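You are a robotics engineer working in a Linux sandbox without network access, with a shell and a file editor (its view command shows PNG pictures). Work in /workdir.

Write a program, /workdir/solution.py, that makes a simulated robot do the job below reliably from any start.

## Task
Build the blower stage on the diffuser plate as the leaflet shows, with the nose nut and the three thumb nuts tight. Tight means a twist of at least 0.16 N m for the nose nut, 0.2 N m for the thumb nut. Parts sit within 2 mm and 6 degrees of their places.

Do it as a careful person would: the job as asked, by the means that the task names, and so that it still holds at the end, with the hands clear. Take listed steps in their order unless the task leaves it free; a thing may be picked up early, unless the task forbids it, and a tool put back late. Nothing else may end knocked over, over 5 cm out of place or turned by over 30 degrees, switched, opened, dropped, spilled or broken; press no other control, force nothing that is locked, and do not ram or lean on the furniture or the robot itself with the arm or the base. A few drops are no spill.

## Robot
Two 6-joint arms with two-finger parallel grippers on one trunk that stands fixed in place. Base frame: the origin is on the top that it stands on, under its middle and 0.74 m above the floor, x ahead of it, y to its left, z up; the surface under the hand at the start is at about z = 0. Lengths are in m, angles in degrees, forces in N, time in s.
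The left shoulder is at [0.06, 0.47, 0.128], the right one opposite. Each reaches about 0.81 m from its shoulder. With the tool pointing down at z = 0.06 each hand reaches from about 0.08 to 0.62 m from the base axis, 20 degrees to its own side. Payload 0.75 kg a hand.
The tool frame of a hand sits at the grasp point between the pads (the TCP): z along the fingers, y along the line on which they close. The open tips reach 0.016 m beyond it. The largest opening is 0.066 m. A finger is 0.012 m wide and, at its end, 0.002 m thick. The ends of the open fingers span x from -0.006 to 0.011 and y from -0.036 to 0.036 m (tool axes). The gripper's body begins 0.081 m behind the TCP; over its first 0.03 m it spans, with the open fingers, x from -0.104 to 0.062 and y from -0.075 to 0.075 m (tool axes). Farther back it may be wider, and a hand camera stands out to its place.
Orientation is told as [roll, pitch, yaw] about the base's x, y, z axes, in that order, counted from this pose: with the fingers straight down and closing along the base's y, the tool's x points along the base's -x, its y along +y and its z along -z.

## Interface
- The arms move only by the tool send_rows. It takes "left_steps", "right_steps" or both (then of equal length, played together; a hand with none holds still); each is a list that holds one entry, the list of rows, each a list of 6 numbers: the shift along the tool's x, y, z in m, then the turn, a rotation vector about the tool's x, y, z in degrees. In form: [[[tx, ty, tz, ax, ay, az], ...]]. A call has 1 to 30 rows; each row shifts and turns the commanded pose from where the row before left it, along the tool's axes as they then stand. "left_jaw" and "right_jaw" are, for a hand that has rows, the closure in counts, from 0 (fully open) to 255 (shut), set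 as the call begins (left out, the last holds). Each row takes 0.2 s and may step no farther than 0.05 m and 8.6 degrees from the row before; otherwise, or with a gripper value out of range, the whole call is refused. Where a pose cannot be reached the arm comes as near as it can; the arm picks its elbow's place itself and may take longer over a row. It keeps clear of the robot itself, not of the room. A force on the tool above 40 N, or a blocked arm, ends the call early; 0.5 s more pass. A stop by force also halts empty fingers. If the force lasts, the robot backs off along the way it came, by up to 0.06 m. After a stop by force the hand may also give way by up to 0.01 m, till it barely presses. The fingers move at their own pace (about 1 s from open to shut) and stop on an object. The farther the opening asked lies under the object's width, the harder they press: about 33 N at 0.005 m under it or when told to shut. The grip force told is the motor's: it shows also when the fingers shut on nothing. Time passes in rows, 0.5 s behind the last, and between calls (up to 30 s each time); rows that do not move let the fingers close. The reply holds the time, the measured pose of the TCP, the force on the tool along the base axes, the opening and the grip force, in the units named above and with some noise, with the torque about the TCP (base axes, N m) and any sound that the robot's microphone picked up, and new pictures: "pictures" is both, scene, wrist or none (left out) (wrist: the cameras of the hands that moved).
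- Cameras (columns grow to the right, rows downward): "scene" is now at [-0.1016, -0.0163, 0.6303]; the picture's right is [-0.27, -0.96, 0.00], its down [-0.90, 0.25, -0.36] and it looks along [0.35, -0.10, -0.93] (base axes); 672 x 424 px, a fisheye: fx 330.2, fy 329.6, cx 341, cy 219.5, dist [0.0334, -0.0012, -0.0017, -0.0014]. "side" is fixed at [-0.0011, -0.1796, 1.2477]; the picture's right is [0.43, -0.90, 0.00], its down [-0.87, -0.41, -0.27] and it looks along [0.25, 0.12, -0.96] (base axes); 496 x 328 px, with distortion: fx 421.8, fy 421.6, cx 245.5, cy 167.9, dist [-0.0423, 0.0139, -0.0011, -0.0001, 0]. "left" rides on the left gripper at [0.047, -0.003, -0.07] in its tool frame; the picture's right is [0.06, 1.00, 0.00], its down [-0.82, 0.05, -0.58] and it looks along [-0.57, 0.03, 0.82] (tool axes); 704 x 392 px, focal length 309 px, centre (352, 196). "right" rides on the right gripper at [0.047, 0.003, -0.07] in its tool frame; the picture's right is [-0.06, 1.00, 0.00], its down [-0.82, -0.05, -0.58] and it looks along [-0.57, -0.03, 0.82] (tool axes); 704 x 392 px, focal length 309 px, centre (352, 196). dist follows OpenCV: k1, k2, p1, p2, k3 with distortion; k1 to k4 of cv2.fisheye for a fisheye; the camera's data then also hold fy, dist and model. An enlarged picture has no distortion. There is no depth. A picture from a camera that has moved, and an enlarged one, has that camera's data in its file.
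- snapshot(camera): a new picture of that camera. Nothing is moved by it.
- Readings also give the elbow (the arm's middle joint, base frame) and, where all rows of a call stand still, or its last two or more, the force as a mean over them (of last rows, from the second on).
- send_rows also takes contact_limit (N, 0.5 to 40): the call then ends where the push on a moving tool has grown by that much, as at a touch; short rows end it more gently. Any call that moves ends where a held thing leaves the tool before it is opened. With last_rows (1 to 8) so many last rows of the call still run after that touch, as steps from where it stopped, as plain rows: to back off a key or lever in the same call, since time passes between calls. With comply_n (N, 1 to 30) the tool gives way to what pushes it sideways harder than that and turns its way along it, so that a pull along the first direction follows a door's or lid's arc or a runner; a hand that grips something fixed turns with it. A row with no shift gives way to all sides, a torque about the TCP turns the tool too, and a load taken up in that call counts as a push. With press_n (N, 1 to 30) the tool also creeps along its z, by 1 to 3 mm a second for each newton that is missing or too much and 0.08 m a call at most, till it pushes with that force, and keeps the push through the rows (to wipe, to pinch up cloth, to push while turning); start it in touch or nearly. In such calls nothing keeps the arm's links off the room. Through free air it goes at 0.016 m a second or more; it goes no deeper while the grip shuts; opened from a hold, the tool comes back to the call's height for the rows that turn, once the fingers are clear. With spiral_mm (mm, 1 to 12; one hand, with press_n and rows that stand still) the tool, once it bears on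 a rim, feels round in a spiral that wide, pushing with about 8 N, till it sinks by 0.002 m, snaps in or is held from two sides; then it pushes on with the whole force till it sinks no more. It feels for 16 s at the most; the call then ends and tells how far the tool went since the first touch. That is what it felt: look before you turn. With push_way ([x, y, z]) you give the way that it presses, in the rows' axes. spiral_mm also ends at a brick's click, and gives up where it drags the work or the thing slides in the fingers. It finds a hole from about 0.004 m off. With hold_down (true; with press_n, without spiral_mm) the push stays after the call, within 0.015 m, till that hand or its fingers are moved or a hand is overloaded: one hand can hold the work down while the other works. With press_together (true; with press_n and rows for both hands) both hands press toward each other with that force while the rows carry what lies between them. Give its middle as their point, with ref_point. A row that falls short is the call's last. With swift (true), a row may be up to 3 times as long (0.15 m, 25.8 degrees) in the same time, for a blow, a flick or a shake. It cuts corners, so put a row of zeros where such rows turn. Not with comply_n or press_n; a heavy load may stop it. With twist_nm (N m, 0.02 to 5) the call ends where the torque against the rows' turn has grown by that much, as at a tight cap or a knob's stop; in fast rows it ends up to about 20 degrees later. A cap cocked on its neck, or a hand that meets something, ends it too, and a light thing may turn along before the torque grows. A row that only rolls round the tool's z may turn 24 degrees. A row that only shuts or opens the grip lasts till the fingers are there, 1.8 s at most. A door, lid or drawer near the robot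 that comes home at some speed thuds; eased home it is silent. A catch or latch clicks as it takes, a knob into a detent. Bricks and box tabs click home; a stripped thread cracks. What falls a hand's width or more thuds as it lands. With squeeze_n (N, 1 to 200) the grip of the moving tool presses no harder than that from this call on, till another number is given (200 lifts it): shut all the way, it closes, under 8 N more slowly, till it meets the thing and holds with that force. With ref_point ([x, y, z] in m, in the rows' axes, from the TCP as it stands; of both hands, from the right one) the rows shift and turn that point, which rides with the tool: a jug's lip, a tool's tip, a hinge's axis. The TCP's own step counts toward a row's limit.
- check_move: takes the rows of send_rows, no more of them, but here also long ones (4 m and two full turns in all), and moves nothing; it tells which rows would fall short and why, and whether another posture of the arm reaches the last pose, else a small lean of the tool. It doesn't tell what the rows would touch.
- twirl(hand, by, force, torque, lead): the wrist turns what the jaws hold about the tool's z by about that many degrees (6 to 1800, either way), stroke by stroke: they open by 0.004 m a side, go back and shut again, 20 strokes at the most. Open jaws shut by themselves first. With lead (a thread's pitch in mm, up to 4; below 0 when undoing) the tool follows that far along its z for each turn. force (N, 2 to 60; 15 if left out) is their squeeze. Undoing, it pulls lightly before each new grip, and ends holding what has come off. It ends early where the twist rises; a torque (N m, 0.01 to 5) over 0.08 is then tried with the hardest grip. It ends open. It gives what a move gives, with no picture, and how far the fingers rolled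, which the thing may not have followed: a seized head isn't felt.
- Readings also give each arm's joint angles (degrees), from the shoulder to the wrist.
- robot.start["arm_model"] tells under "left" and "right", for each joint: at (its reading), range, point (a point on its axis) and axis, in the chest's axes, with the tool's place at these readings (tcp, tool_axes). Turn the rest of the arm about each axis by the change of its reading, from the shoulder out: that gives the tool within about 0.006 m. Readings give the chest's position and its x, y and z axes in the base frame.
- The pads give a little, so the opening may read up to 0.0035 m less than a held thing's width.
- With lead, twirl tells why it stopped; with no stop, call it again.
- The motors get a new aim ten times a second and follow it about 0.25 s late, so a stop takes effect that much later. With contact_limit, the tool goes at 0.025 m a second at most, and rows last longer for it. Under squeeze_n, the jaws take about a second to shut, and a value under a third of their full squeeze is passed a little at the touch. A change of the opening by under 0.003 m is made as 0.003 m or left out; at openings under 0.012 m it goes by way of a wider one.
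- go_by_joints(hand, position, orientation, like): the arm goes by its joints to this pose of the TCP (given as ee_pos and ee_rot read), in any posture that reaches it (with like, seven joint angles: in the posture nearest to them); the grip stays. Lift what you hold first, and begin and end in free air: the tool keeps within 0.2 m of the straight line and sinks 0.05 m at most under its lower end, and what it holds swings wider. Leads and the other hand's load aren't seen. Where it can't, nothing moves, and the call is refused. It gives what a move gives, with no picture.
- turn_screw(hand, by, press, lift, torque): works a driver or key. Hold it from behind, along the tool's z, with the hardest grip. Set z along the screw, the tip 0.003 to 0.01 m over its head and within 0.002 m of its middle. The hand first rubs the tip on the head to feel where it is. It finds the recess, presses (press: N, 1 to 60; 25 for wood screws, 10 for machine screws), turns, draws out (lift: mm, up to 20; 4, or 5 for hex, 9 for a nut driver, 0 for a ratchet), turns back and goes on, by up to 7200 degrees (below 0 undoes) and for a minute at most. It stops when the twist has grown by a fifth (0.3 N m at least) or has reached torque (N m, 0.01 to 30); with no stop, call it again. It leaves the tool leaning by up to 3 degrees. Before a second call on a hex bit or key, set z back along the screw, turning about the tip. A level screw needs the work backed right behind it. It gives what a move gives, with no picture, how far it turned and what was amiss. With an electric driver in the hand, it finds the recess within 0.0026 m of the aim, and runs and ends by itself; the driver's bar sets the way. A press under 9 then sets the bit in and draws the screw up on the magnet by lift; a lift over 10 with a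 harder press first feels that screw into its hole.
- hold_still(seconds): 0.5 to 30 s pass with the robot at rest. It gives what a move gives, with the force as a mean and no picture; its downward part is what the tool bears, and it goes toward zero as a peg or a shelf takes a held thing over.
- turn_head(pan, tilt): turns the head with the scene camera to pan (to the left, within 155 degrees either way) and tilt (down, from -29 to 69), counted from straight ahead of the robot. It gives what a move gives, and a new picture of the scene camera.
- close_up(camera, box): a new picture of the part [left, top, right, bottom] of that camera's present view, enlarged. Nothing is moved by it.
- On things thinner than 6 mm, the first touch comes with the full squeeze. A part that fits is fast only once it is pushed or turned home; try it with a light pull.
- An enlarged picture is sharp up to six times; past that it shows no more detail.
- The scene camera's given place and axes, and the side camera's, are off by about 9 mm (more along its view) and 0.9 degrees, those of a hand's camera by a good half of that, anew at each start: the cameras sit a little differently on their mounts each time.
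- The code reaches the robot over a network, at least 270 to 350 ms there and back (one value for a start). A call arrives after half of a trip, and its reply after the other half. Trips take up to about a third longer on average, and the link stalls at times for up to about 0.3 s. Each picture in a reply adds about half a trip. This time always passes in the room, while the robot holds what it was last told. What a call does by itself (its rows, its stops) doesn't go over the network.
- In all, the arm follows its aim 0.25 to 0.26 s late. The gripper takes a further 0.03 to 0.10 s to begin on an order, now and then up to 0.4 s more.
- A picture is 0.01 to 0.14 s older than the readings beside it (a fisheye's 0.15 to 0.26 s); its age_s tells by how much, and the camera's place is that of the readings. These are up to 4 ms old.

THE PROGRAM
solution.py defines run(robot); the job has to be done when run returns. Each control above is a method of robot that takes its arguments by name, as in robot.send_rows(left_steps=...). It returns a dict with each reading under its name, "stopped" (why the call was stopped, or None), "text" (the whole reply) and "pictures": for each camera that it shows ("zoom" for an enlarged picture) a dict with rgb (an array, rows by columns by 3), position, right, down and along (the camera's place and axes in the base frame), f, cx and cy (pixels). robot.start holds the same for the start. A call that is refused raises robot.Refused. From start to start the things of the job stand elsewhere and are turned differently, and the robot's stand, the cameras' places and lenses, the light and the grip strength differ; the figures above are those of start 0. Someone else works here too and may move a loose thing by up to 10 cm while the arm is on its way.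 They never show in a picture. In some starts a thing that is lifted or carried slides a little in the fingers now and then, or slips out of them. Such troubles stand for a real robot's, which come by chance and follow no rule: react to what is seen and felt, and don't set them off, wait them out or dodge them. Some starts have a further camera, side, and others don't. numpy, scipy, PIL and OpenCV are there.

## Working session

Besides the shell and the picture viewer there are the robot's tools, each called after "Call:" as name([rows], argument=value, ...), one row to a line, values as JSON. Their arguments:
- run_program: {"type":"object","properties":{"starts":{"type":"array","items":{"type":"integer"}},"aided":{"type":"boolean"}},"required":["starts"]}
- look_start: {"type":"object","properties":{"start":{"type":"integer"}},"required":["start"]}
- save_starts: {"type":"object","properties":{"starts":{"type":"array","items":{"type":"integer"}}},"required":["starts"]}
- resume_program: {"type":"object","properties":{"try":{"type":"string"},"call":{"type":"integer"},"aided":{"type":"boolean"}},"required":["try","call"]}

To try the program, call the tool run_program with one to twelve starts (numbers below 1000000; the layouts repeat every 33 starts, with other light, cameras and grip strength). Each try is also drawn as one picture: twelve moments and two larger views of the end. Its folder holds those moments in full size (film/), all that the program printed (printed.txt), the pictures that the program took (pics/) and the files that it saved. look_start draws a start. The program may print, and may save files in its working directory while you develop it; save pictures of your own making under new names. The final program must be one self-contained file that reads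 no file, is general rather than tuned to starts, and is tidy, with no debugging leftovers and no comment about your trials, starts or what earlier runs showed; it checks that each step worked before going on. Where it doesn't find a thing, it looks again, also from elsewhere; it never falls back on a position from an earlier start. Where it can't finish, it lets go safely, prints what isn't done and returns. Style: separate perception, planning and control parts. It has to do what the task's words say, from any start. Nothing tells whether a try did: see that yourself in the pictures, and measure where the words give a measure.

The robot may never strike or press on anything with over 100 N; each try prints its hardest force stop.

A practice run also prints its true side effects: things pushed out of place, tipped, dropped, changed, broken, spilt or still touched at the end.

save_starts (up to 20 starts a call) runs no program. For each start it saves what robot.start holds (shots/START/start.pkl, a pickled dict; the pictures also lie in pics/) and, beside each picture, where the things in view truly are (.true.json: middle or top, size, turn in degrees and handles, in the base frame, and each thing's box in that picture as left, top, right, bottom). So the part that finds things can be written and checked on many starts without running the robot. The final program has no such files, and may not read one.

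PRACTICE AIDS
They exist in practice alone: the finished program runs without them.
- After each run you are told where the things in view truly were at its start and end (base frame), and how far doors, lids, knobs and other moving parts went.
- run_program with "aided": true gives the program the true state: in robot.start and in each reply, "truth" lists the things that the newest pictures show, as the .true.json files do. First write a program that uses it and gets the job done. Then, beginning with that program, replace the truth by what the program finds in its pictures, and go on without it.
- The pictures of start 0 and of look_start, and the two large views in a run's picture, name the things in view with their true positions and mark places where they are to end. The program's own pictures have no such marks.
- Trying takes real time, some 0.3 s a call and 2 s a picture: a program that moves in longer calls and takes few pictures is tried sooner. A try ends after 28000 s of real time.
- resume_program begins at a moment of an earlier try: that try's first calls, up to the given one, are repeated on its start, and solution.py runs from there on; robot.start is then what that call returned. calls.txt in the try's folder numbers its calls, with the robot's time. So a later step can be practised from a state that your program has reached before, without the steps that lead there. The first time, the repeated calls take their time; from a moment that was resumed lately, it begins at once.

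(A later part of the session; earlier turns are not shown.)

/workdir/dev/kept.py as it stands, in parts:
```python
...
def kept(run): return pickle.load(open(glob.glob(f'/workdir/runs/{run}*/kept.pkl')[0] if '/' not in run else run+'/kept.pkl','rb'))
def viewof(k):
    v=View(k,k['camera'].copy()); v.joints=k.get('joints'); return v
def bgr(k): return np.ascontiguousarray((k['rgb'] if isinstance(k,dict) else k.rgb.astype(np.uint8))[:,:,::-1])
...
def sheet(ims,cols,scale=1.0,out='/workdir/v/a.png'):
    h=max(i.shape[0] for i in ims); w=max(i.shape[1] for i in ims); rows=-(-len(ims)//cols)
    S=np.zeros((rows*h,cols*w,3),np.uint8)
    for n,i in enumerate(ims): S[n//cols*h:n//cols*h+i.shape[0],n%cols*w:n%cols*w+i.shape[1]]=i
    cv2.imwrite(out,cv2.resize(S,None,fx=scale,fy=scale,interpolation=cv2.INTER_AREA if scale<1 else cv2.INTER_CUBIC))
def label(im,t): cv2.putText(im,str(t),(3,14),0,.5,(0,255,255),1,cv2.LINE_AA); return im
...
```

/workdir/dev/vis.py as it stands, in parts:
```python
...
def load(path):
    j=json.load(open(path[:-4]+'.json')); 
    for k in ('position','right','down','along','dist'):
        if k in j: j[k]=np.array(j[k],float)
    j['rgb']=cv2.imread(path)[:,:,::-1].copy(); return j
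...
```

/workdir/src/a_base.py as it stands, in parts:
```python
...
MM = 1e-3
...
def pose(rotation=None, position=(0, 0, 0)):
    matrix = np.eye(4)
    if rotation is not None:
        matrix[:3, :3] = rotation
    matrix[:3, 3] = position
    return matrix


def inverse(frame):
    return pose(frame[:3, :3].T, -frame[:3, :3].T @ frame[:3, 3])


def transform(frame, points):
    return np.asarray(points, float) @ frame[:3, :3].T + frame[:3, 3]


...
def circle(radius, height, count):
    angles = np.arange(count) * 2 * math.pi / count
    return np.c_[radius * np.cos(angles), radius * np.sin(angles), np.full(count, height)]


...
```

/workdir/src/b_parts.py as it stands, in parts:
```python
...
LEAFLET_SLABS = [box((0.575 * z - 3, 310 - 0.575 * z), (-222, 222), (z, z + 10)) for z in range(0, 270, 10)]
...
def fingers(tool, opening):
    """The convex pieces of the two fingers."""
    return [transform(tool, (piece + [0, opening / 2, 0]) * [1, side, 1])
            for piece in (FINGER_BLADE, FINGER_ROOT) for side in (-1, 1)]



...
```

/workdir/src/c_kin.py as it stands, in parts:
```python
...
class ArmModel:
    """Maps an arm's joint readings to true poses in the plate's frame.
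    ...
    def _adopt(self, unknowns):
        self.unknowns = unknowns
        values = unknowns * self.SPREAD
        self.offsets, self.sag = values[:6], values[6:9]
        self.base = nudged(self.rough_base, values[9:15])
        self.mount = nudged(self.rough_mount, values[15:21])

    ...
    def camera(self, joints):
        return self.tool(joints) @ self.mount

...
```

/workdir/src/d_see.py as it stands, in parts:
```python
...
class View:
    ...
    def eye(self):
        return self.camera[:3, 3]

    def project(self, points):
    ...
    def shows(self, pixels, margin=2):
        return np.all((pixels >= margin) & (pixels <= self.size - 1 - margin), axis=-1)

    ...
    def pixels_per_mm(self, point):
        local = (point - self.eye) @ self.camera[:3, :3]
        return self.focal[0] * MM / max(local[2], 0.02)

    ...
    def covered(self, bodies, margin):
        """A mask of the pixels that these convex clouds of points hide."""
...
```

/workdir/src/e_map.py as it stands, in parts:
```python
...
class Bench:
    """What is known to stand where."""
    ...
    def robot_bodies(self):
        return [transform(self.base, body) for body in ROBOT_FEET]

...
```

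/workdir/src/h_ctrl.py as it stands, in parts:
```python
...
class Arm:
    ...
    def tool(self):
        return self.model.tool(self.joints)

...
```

Call:
run_program(starts=[5,13,18,25], aided=true)

```text
start 5: the program ran to its end; ended at 150 s after 33 calls; force stops 0; side effects: none; picture: runs/026_start5/film.png
truly, at the start (base frame, m): diffuser vane middle [0.05, 0.079, 0.011], turned -171.0 degrees; diffuser vane middle [0.443, 0.333, 0.011], turned -179.0 degrees; diffuser vane middle [0.308, 0.207, 0.011], turned -105.0 degrees; diffuser vane middle [0.35, 0.121, 0.011], turned 133.0 degrees; diffuser vane middle [0.584, 0.422, 0.011], turned -55.0 degrees; diffuser vane middle [0.26, 0.208, 0.011], turned 150.0 degrees; diffuser vane middle [0.332, 0.27, 0.011], turned -32.0 degrees; diffuser vane middle [0.494, 0.094, 0.011], turned -45.0 degrees; diffuser vane middle [0.312, 0.325, 0.011], turned 59.0 degrees; shaft collar middle [0.089, -0.051, 0.005], turned -40.0 degrees; labyrinth seal middle [0.374, 0.191, 0.006], turned 111.0 degrees; stage impeller middle [0.471, 0.247, 0.023], turned -74.0 degrees; inlet shroud middle [0.478, -0.374, 0.023], turned 163.0 degrees; spacer sleeve middle [0.147, -0.232, 0.008], turned 96.0 degrees; spacer sleeve middle [0.267, -0.453, 0.008], turned -171.0 degrees; spacer sleeve middle [0.438, -0.198, 0.008], turned -14.0 degrees
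truly, at the end (base frame, m): diffuser vane middle [0.05, 0.079, 0.011], turned -171.0 degrees; diffuser vane middle [0.443, 0.333, 0.011], turned -179.0 degrees; diffuser vane middle [0.308, 0.207, 0.011], turned -105.0 degrees; diffuser vane middle [0.35, 0.121, 0.011], turned 133.0 degrees; diffuser vane middle [0.584, 0.422, 0.011], turned -55.0 degrees; diffuser vane middle [0.26, 0.208, 0.011], turned 150.0 degrees; diffuser vane middle [0.332, 0.27, 0.011], turned -32.0 degrees; diffuser vane middle [0.494, 0.094, 0.011], turned -45.0 degrees; diffuser vane middle [0.312, 0.325, 0.011], turned 59.0 degrees; shaft collar middle [0.089, -0.051, 0.005], turned -40.0 degrees; labyrinth seal middle [0.374, 0.191, 0.006], turned 111.0 degrees; stage impeller middle [0.471, 0.247, 0.023], turned -74.0 degrees; inlet shroud middle [0.478, -0.374, 0.023], turned 163.0 degrees; spacer sleeve middle [0.147, -0.232, 0.008], turned 96.0 degrees; spacer sleeve middle [0.267, -0.453, 0.008], turned -171.0 degrees; spacer sleeve middle [0.438, -0.198, 0.008], turned -14.0 degrees
True True plate [0.316 0.01  0.   ] True leaflet (array([0.237, 0.124]), 1.0)
left [13.7, 15.4, 3.0, 0.7, 0.6, 0.5, 0.6]
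right [17.3, 7.3, 3.5, 0.4, 0.5, 0.5, 0.2]

start 13: the program ran to its end; ended at 184 s after 39 calls; force stops 0; side effects: none; picture: runs/026_start13/film.png
truly, at the start (base frame, m): diffuser vane middle [0.229, 0.143, 0.011], turned -37.0 degrees; diffuser vane middle [0.228, 0.415, 0.011], turned 173.0 degrees; diffuser vane middle [0.144, -0.057, 0.011], turned 98.0 degrees; diffuser vane middle [0.171, 0.236, 0.011], turned -103.0 degrees; diffuser vane middle [0.273, 0.252, 0.011], turned -71.0 degrees; diffuser vane middle [0.363, 0.222, 0.011], turned 56.0 degrees; diffuser vane middle [0.214, 0.233, 0.011], turned -116.0 degrees; diffuser vane middle [0.151, 0.336, 0.011], turned -102.0 degrees; diffuser vane middle [0.381, 0.276, 0.011], turned -77.0 degrees; shaft collar middle [0.501, 0.418, 0.005], turned -80.0 degrees; labyrinth seal middle [0.371, 0.354, 0.006], turned -121.0 degrees; stage impeller middle [0.604, 0.263, 0.023], turned -166.0 degrees; inlet shroud middle [0.481, -0.411, 0.023], turned -114.0 degrees; spacer sleeve middle [0.331, -0.139, 0.008], turned 160.0 degrees; spacer sleeve middle [0.28, -0.264, 0.008], turned 58.0 degrees; spacer sleeve middle [0.376, -0.146, 0.008], turned -78.0 degrees
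truly, at the end (base frame, m): diffuser vane middle [0.229, 0.143, 0.011], turned -37.0 degrees; diffuser vane middle [0.228, 0.415, 0.011], turned 173.0 degrees; diffuser vane middle [0.144, -0.057, 0.011], turned 98.0 degrees; diffuser vane middle [0.171, 0.236, 0.011], turned -103.0 degrees; diffuser vane middle [0.273, 0.252, 0.011], turned -71.0 degrees; diffuser vane middle [0.363, 0.222, 0.011], turned 56.0 degrees; diffuser vane middle [0.214, 0.233, 0.011], turned -116.0 degrees; diffuser vane middle [0.151, 0.336, 0.011], turned -102.0 degrees; diffuser vane middle [0.381, 0.276, 0.011], turned -77.0 degrees; shaft collar middle [0.501, 0.418, 0.005], turned -80.0 degrees; labyrinth seal middle [0.371, 0.354, 0.006], turned -121.0 degrees; stage impeller middle [0.604, 0.263, 0.023], turned -166.0 degrees; inlet shroud middle [0.481, -0.411, 0.023], turned -114.0 degrees; spacer sleeve middle [0.331, -0.139, 0.008], turned 160.0 degrees; spacer sleeve middle [0.28, -0.264, 0.008], turned 58.0 degrees; spacer sleeve middle [0.376, -0.146, 0.008], turned -78.0 degrees
True True plate [ 0.314 -0.001  0.   ] True leaflet (array([ 0.237, -0.029]), 1.5)
left [13.4, 8.7, 0.4, 0.3, 0.8, 0.6, 0.4]
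right [3.9, 13.5, 5.4, 2.8, 1.0, 1.1, 0.4]

start 18: the program ran to its end; ended at 190 s after 43 calls; force stops 0; side effects: none; picture: runs/026_start18/film.png
truly, at the start (base frame, m): diffuser vane middle [0.147, 0.243, 0.011], turned 29.0 degrees; diffuser vane middle [0.16, 0.175, 0.011], turned -157.0 degrees; diffuser vane middle [0.221, 0.43, 0.011], turned -155.0 degrees; diffuser vane middle [0.198, 0.505, 0.011], turned -120.0 degrees; diffuser vane middle [0.278, 0.664, 0.011], turned -179.0 degrees; diffuser vane middle [0.096, 0.314, 0.011], turned 67.0 degrees; diffuser vane middle [0.115, 0.154, 0.011], turned -81.0 degrees; diffuser vane middle [0.446, 0.116, 0.011], turned 100.0 degrees; diffuser vane middle [0.371, 0.593, 0.011], turned -141.0 degrees; shaft collar middle [0.337, 0.492, 0.005], turned -97.0 degrees; labyrinth seal middle [0.323, 0.393, 0.006], turned 150.0 degrees; stage impeller middle [0.523, 0.477, 0.023], turned 24.0 degrees; inlet shroud middle [0.476, -0.243, 0.023], turned -8.0 degrees; spacer sleeve middle [0.222, -0.178, 0.008], turned -34.0 degrees; spacer sleeve middle [0.229, -0.105, 0.008], turned 59.0 degrees; nose nut middle [0.315, 0.31, 0.011], turned 21.0 degrees
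truly, at the end (base frame, m): diffuser vane middle [0.147, 0.243, 0.011], turned 29.0 degrees; diffuser vane middle [0.16, 0.175, 0.011], turned -157.0 degrees; diffuser vane middle [0.221, 0.43, 0.011], turned -155.0 degrees; diffuser vane middle [0.198, 0.505, 0.011], turned -120.0 degrees; diffuser vane middle [0.278, 0.664, 0.011], turned -179.0 degrees; diffuser vane middle [0.096, 0.314, 0.011], turned 67.0 degrees; diffuser vane middle [0.115, 0.154, 0.011], turned -81.0 degrees; diffuser vane middle [0.446, 0.116, 0.011], turned 100.0 degrees; diffuser vane middle [0.371, 0.593, 0.011], turned -141.0 degrees; shaft collar middle [0.337, 0.492, 0.005], turned -97.0 degrees; labyrinth seal middle [0.323, 0.393, 0.006], turned 150.0 degrees; stage impeller middle [0.523, 0.477, 0.023], turned 24.0 degrees; inlet shroud middle [0.476, -0.243, 0.023], turned -8.0 degrees; spacer sleeve middle [0.222, -0.178, 0.008], turned -34.0 degrees; spacer sleeve middle [0.465, 0.16, 0.008], turned -169.0 degrees; nose nut middle [0.315, 0.31, 0.011], turned 21.0 degrees
True True plate [0.299 0.091 0.   ] True leaflet (array([0.217, 0.017]), 4.5)
left [9.2, 14.4, 1.7, 1.0, 1.2, 0.5, 0.3]
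right [13.6, 15.0, 3.1, 1.8, 0.5, 0.7, 0.5]

start 25: the program ran to its end; ended at 178 s after 40 calls; force stops 0; side effects: none; picture: runs/026_start25/film.png
truly, at the start (base frame, m): diffuser vane middle [0.301, 0.282, 0.011], turned -79.0 degrees; diffuser vane middle [0.218, 0.417, 0.011], turned 22.0 degrees; diffuser vane middle [0.351, 0.398, 0.011], turned -171.0 degrees; diffuser vane middle [0.458, 0.163, 0.011], turned -81.0 degrees; diffuser vane middle [0.477, 0.272, 0.011], turned -36.0 degrees; diffuser vane middle [0.399, 0.329, 0.011], turned -20.0 degrees; diffuser vane middle [0.347, 0.292, 0.011], turned 82.0 degrees; diffuser vane middle [0.203, 0.217, 0.011], turned 10.0 degrees; diffuser vane middle [0.346, 0.223, 0.011], turned 64.0 degrees; shaft collar middle [0.419, 0.61, 0.005], turned 130.0 degrees; labyrinth seal middle [0.224, 0.293, 0.006], turned -158.0 degrees; stage impeller middle [0.473, 0.499, 0.023], turned 107.0 degrees; inlet shroud middle [0.395, -0.276, 0.023], turned -139.0 degrees; spacer sleeve middle [0.163, 0.166, 0.008], turned 80.0 degrees; spacer sleeve middle [0.161, 0.12, 0.008], turned 33.0 degrees; spacer sleeve middle [0.36, -0.066, 0.008], turned -178.0 degrees
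truly, at the end (base frame, m): diffuser vane middle [0.301, 0.282, 0.011], turned -79.0 degrees; diffuser vane middle [0.218, 0.417, 0.011], turned 22.0 degrees; diffuser vane middle [0.351, 0.398, 0.011], turned -171.0 degrees; diffuser vane middle [0.458, 0.163, 0.011], turned -81.0 degrees; diffuser vane middle [0.477, 0.272, 0.011], turned -36.0 degrees; diffuser vane middle [0.399, 0.329, 0.011], turned -20.0 degrees; diffuser vane middle [0.347, 0.292, 0.011], turned 82.0 degrees; diffuser vane middle [0.203, 0.217, 0.011], turned 10.0 degrees; diffuser vane middle [0.346, 0.223, 0.011], turned 64.0 degrees; shaft collar middle [0.419, 0.61, 0.005], turned 130.0 degrees; labyrinth seal middle [0.224, 0.293, 0.006], turned -158.0 degrees; stage impeller middle [0.473, 0.499, 0.023], turned 107.0 degrees; inlet shroud middle [0.395, -0.276, 0.023], turned -139.0 degrees; spacer sleeve middle [0.163, 0.166, 0.008], turned 80.0 degrees; spacer sleeve middle [0.161, 0.12, 0.008], turned 33.0 degrees; spacer sleeve middle [0.36, -0.066, 0.008], turned -178.0 degrees
True True plate [0.303 0.104 0.   ] True leaflet (array([0.246, 0.014]), 4.0)
left [8.3, 3.8, 0.9, 0.6, 0.8, 0.3, 0.5]
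right [17.9, 10.9, 1.3, 0.2, 0.2, 1.3, 0.5]
```

```bash
cd /workdir && mkdir -p bak && cat >> dev/kept.py <<'E'
def survey(run):
    """views with final calibration"""
    K=kept(run); M={}
    for k in K:
        if k['tag']=='model':
            m=ArmModel(k['side'],k['rough']); m._adopt(k['unknowns']); M[k['side']]=m; B=Bench(k['base'],k['leaflet'])
    V=[]
    for k in K:
        if k['tag'] in('plate','survey'):
            v=viewof(k); v.camera=M[k['side']].camera(k['joints']); v.tool=M[k['side']].tool(k['joints']); v.k=k; v.model=M[k['side']]; V.append(v)
    return B,M,V
E
cat > /tmp/a.py <<'E'
exec(open('/workdir/dev/kept.py').read())
B,M,V=survey('026_start18'); ims=[]
print(V[8].k['truth'] if not isinstance(V[8].k['truth'],list) else V[8].k['truth'][:2])
for v in V:
    if v.k['tag']!='survey': continue
    im=bgr(v).copy()
    for b in B.robot_bodies()+[transform(B.leaflet,s) for s in LEAFLET_SLABS[::6]]+fingers(v.tool,.066):
        if ((b-v.eye)@v.camera[:3,2]).min()>.005: cv2.polylines(im,[cv2.convexHull(np.clip(v.project(b),-1e4,1e4).astype(np.int32))],True,(0,0,255),1)
    ims.append(im)
sheet(ims,3,.9)
E
python3 /tmp/a.py
```

```text
[{'name': 'diffuser vane', 'centre': [0.147, 0.243, 0.011], 'size': [0.038, 0.012, 0.021], 'yaw': 29.0, 'tilt': 0, 'foot_top_z': [0.0, 0.021]}, {'name': 'diffuser vane', 'centre': [0.16, 0.175, 0.011], 'size': [0.038, 0.012, 0.021], 'yaw': -157.0, 'tilt': 0, 'foot_top_z': [0.0, 0.021]}]
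```

View /workdir/v/a.png

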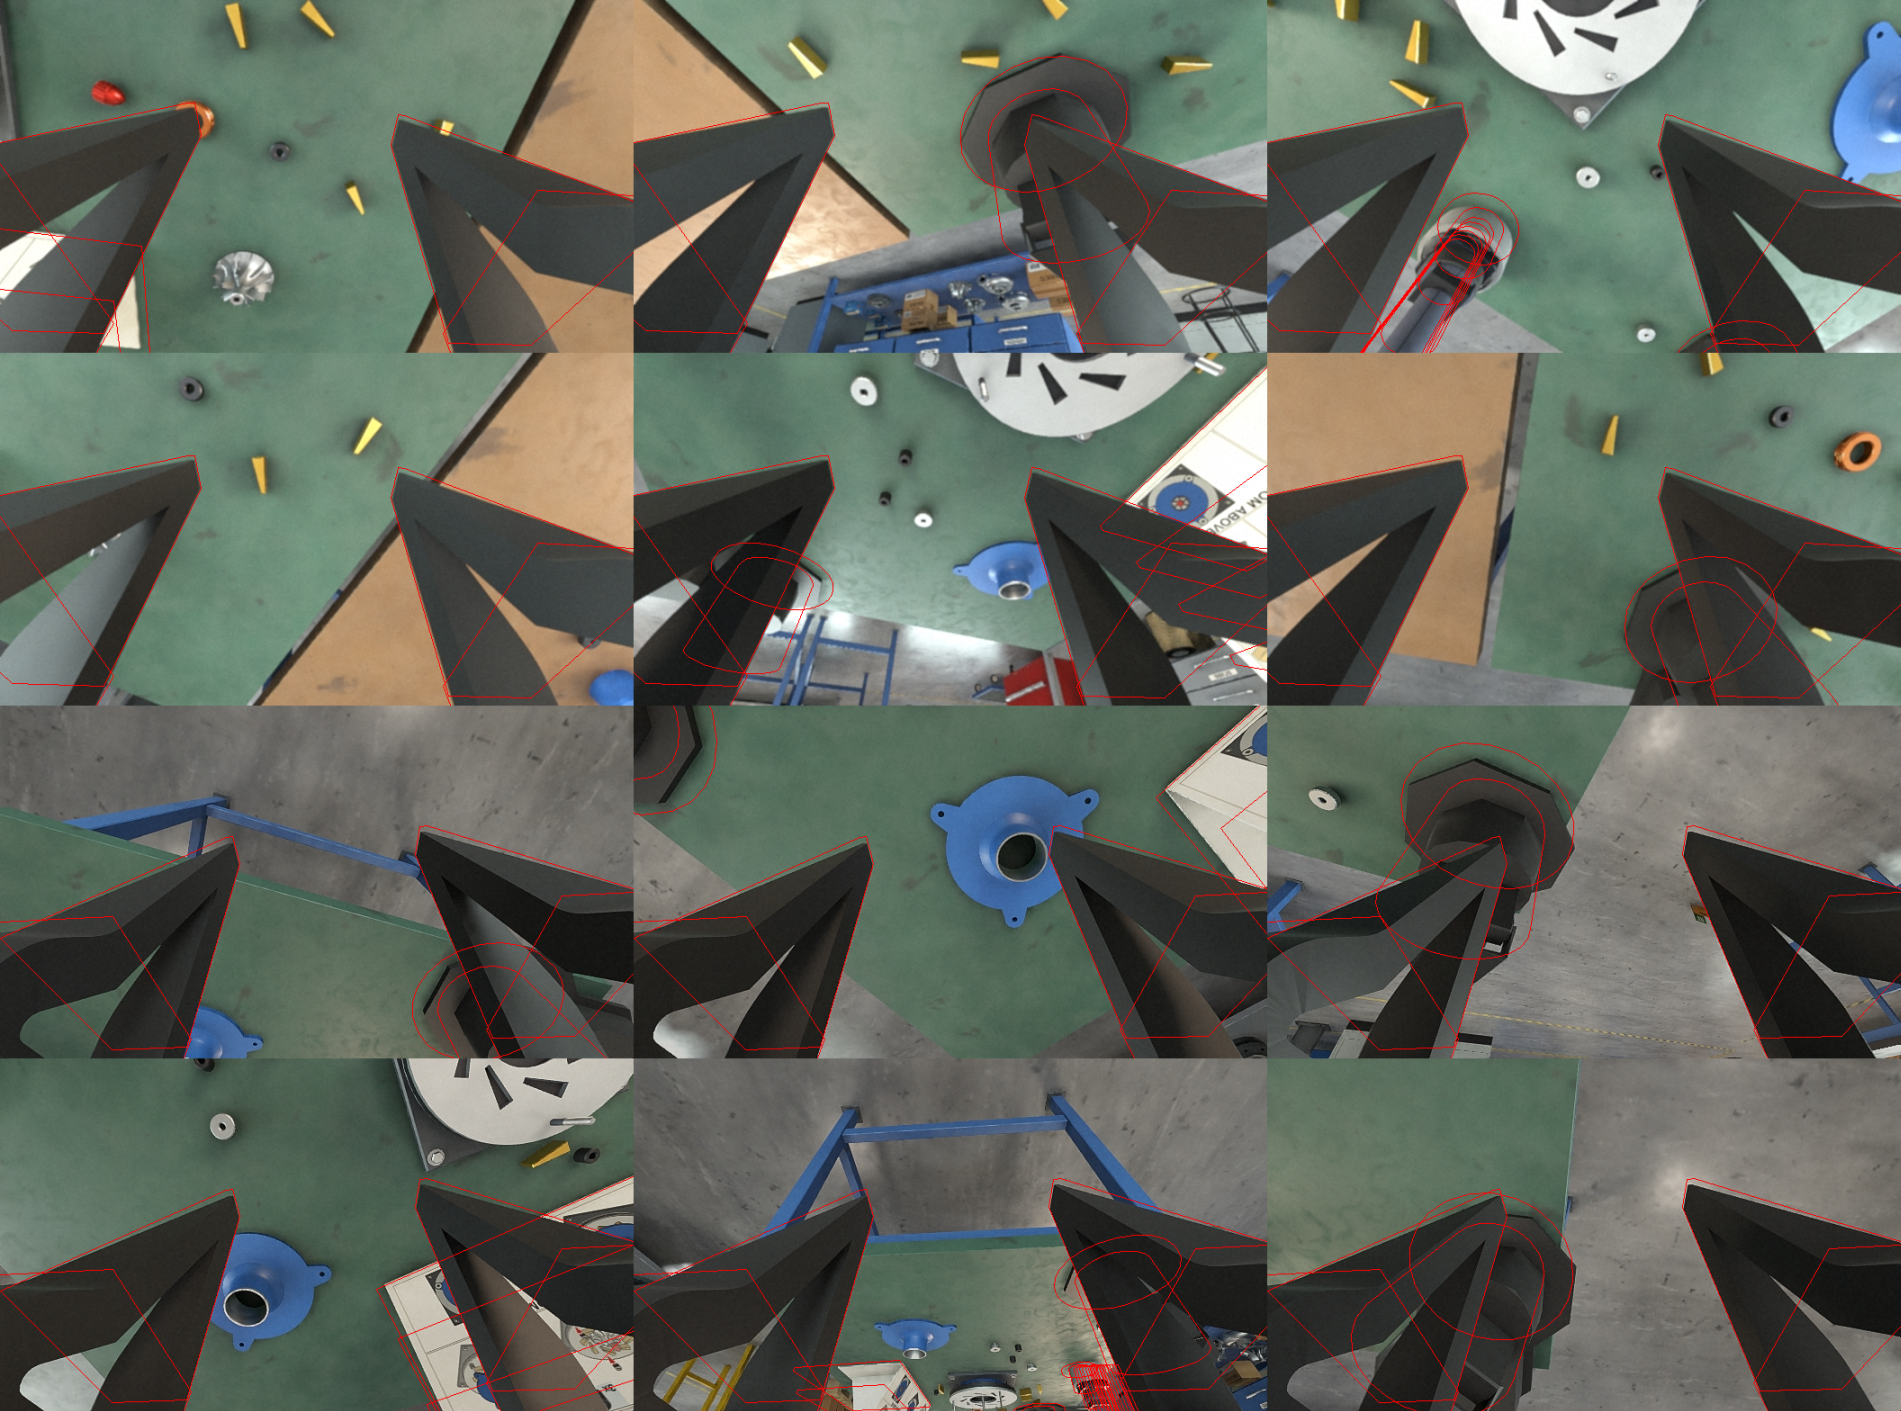

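```bash
cd /workdir && cat > /tmp/a.py <<'E'
exec(open('/workdir/dev/kept.py').read())
PL=pickle.load(open('dev/plates.pkl','rb'))
im=np.full((900,1500,3),255,np.uint8); col={'diffuser vane':(0,170,220),'inlet shroud':(255,0,0),'stage impeller':(150,150,150),'labyrinth seal':(0,100,255),'shaft collar':(0,0,0),'spacer sleeve':(160,0,160),'nose nut':(0,0,255),'thumb nut':(200,200,0),'mat':(0,200,0)}
st={}
for s in (5,13,18,25):
    B,M,V=survey(f'026_start{s}'); P=np.round(np.array(PL[s][0])[:2],2); T={}
    for v in V:
        for t in v.k['truth']: T[tuple(t['centre'])]=t
    print(s,len(T),P,[inverse(pose(None,[.06,y,.128]))@np.eye(4) is None or (M[h].base[:3,3]+[P[0],P[1],0]).round(4) for h,y in(('left',.47),('right',-.47))])
    for v in V:
        L=np.log(cv2.GaussianBlur(v.rgb,(0,0),.7)+6); a=L[...,1]-L[...,0]; b=L[...,1]-L[...,2]; hid=v.covered(fingers(v.tool,.066),6)
        g=(a>.12)&(b>0)&(hid==0); a0,b0,l0=np.median(a[g]),np.median(b[g]),np.median(L[...,1][g]); st.setdefault('mat',[]).append((a0,b0,l0))
        for t in T.values():
            c=np.array(t['centre'])-[P[0],P[1],0]; u=v.project(c)
            if not v.shows(u,15) or hid[int(u[1]),int(u[0])] or np.linalg.norm(c-v.eye)>.5: continue
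            r=int(max(2,.45*min(t['size'][:2])/MM*v.pixels_per_mm(c))); x,y=u.round().astype(int); sl=np.s_[max(0,y-r):y+r+1,max(0,x-r):x+r+1]
            m=np.hypot(a[sl]-a0,b[sl]-b0)>.15
            if m.sum()<4: continue
            e=(np.median(a[sl][m])-a0,np.median(b[sl][m])-b0,np.median(L[...,1][sl][m])-l0); st.setdefault(t['name'],[]).append(e)
            cv2.circle(im,(int(1000+e[0]*450),int(550-e[1]*450)),3,col[t['name']],-1)
for n,e in st.items(): print(n,len(e),np.percentile(e,[2,50,98],axis=0).T.round(2).tolist())
cv2.circle(im,(1000,550),6,col['mat'],-1); cv2.imwrite('v/a.png',im)
E
python3 /tmp/a.py
```

```text
5 16 [0.31 0.  ] [array([0.06 , 0.472, 0.126]), array([ 0.055, -0.471,  0.129])]
13 16 [0.31 0.  ] [array([0.056, 0.47 , 0.126]), array([ 0.063, -0.471,  0.127])]
18 16 [0.31 0.1 ] [array([0.063, 0.471, 0.128]), array([ 0.055, -0.469,  0.126])]
25 16 [0.31 0.1 ] [array([0.06 , 0.47 , 0.126]), array([ 0.058, -0.475,  0.129])]
mat 104 [[0.14, 0.22, 0.25], [0.07, 0.13, 0.18], [4.6, 4.86, 5.14]]
diffuser vane 208 [[-0.42, -0.29, -0.2], [-0.14, 0.61, 0.87], [-0.72, -0.25, 0.7]]
shaft collar 14 [[-0.23, -0.2, -0.17], [-0.16, -0.14, -0.12], [-0.6, -0.41, 0.3]]
spacer sleeve 70 [[-0.24, -0.2, -0.15], [-0.17, -0.12, -0.07], [-1.19, -0.78, 0.84]]
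labyrinth seal 24 [[-0.75, -0.7, -0.23], [-0.11, 0.4, 0.48], [-0.61, -0.25, 0.54]]
stage impeller 7 [[-0.22, -0.21, -0.18], [-0.12, -0.1, -0.09], [0.0, 0.1, 0.13]]
inlet shroud 8 [[-0.06, 0.13, 0.21], [-0.56, -0.51, -0.24], [-0.44, -0.02, 0.04]]
```

```bash
cd /workdir && cat > /tmp/a.py <<'E'
exec(open('/workdir/dev/kept.py').read())
ims=[]
for s,idx in ((18,(7,9,11)),(5,(8,20,21)),(13,(7,8,21)),(25,(7,20,22))):
    B,M,V=survey(f'026_start{s}')
    for i in idx:
        v=V[i]; L=np.log(cv2.GaussianBlur(v.rgb,(0,0),.8)+6); G=L[...,1]-.6*L[...,0]-.4*L[...,2]; hid=v.covered(fingers(v.tool,.066),6)
        g=(G>.09)&(hid==0)&(L[...,1]>L[...,0])&(L[...,1]>L[...,2]); G0=np.median(G[g]); l0=np.median(L[...,1][g])
        im=np.dstack([np.clip(255*(1-G/G0),0,255),np.clip((L[...,1]-l0)*-200,0,255),np.clip((L[...,0]-L[...,1])*600,0,255)]).astype(np.uint8); im[hid>0]=0
        ims.append(label(im,f'{s} {G0:.2f}'))
sheet(ims,3,.9)
E
python3 /tmp/a.py
```

```text
(no output)
```

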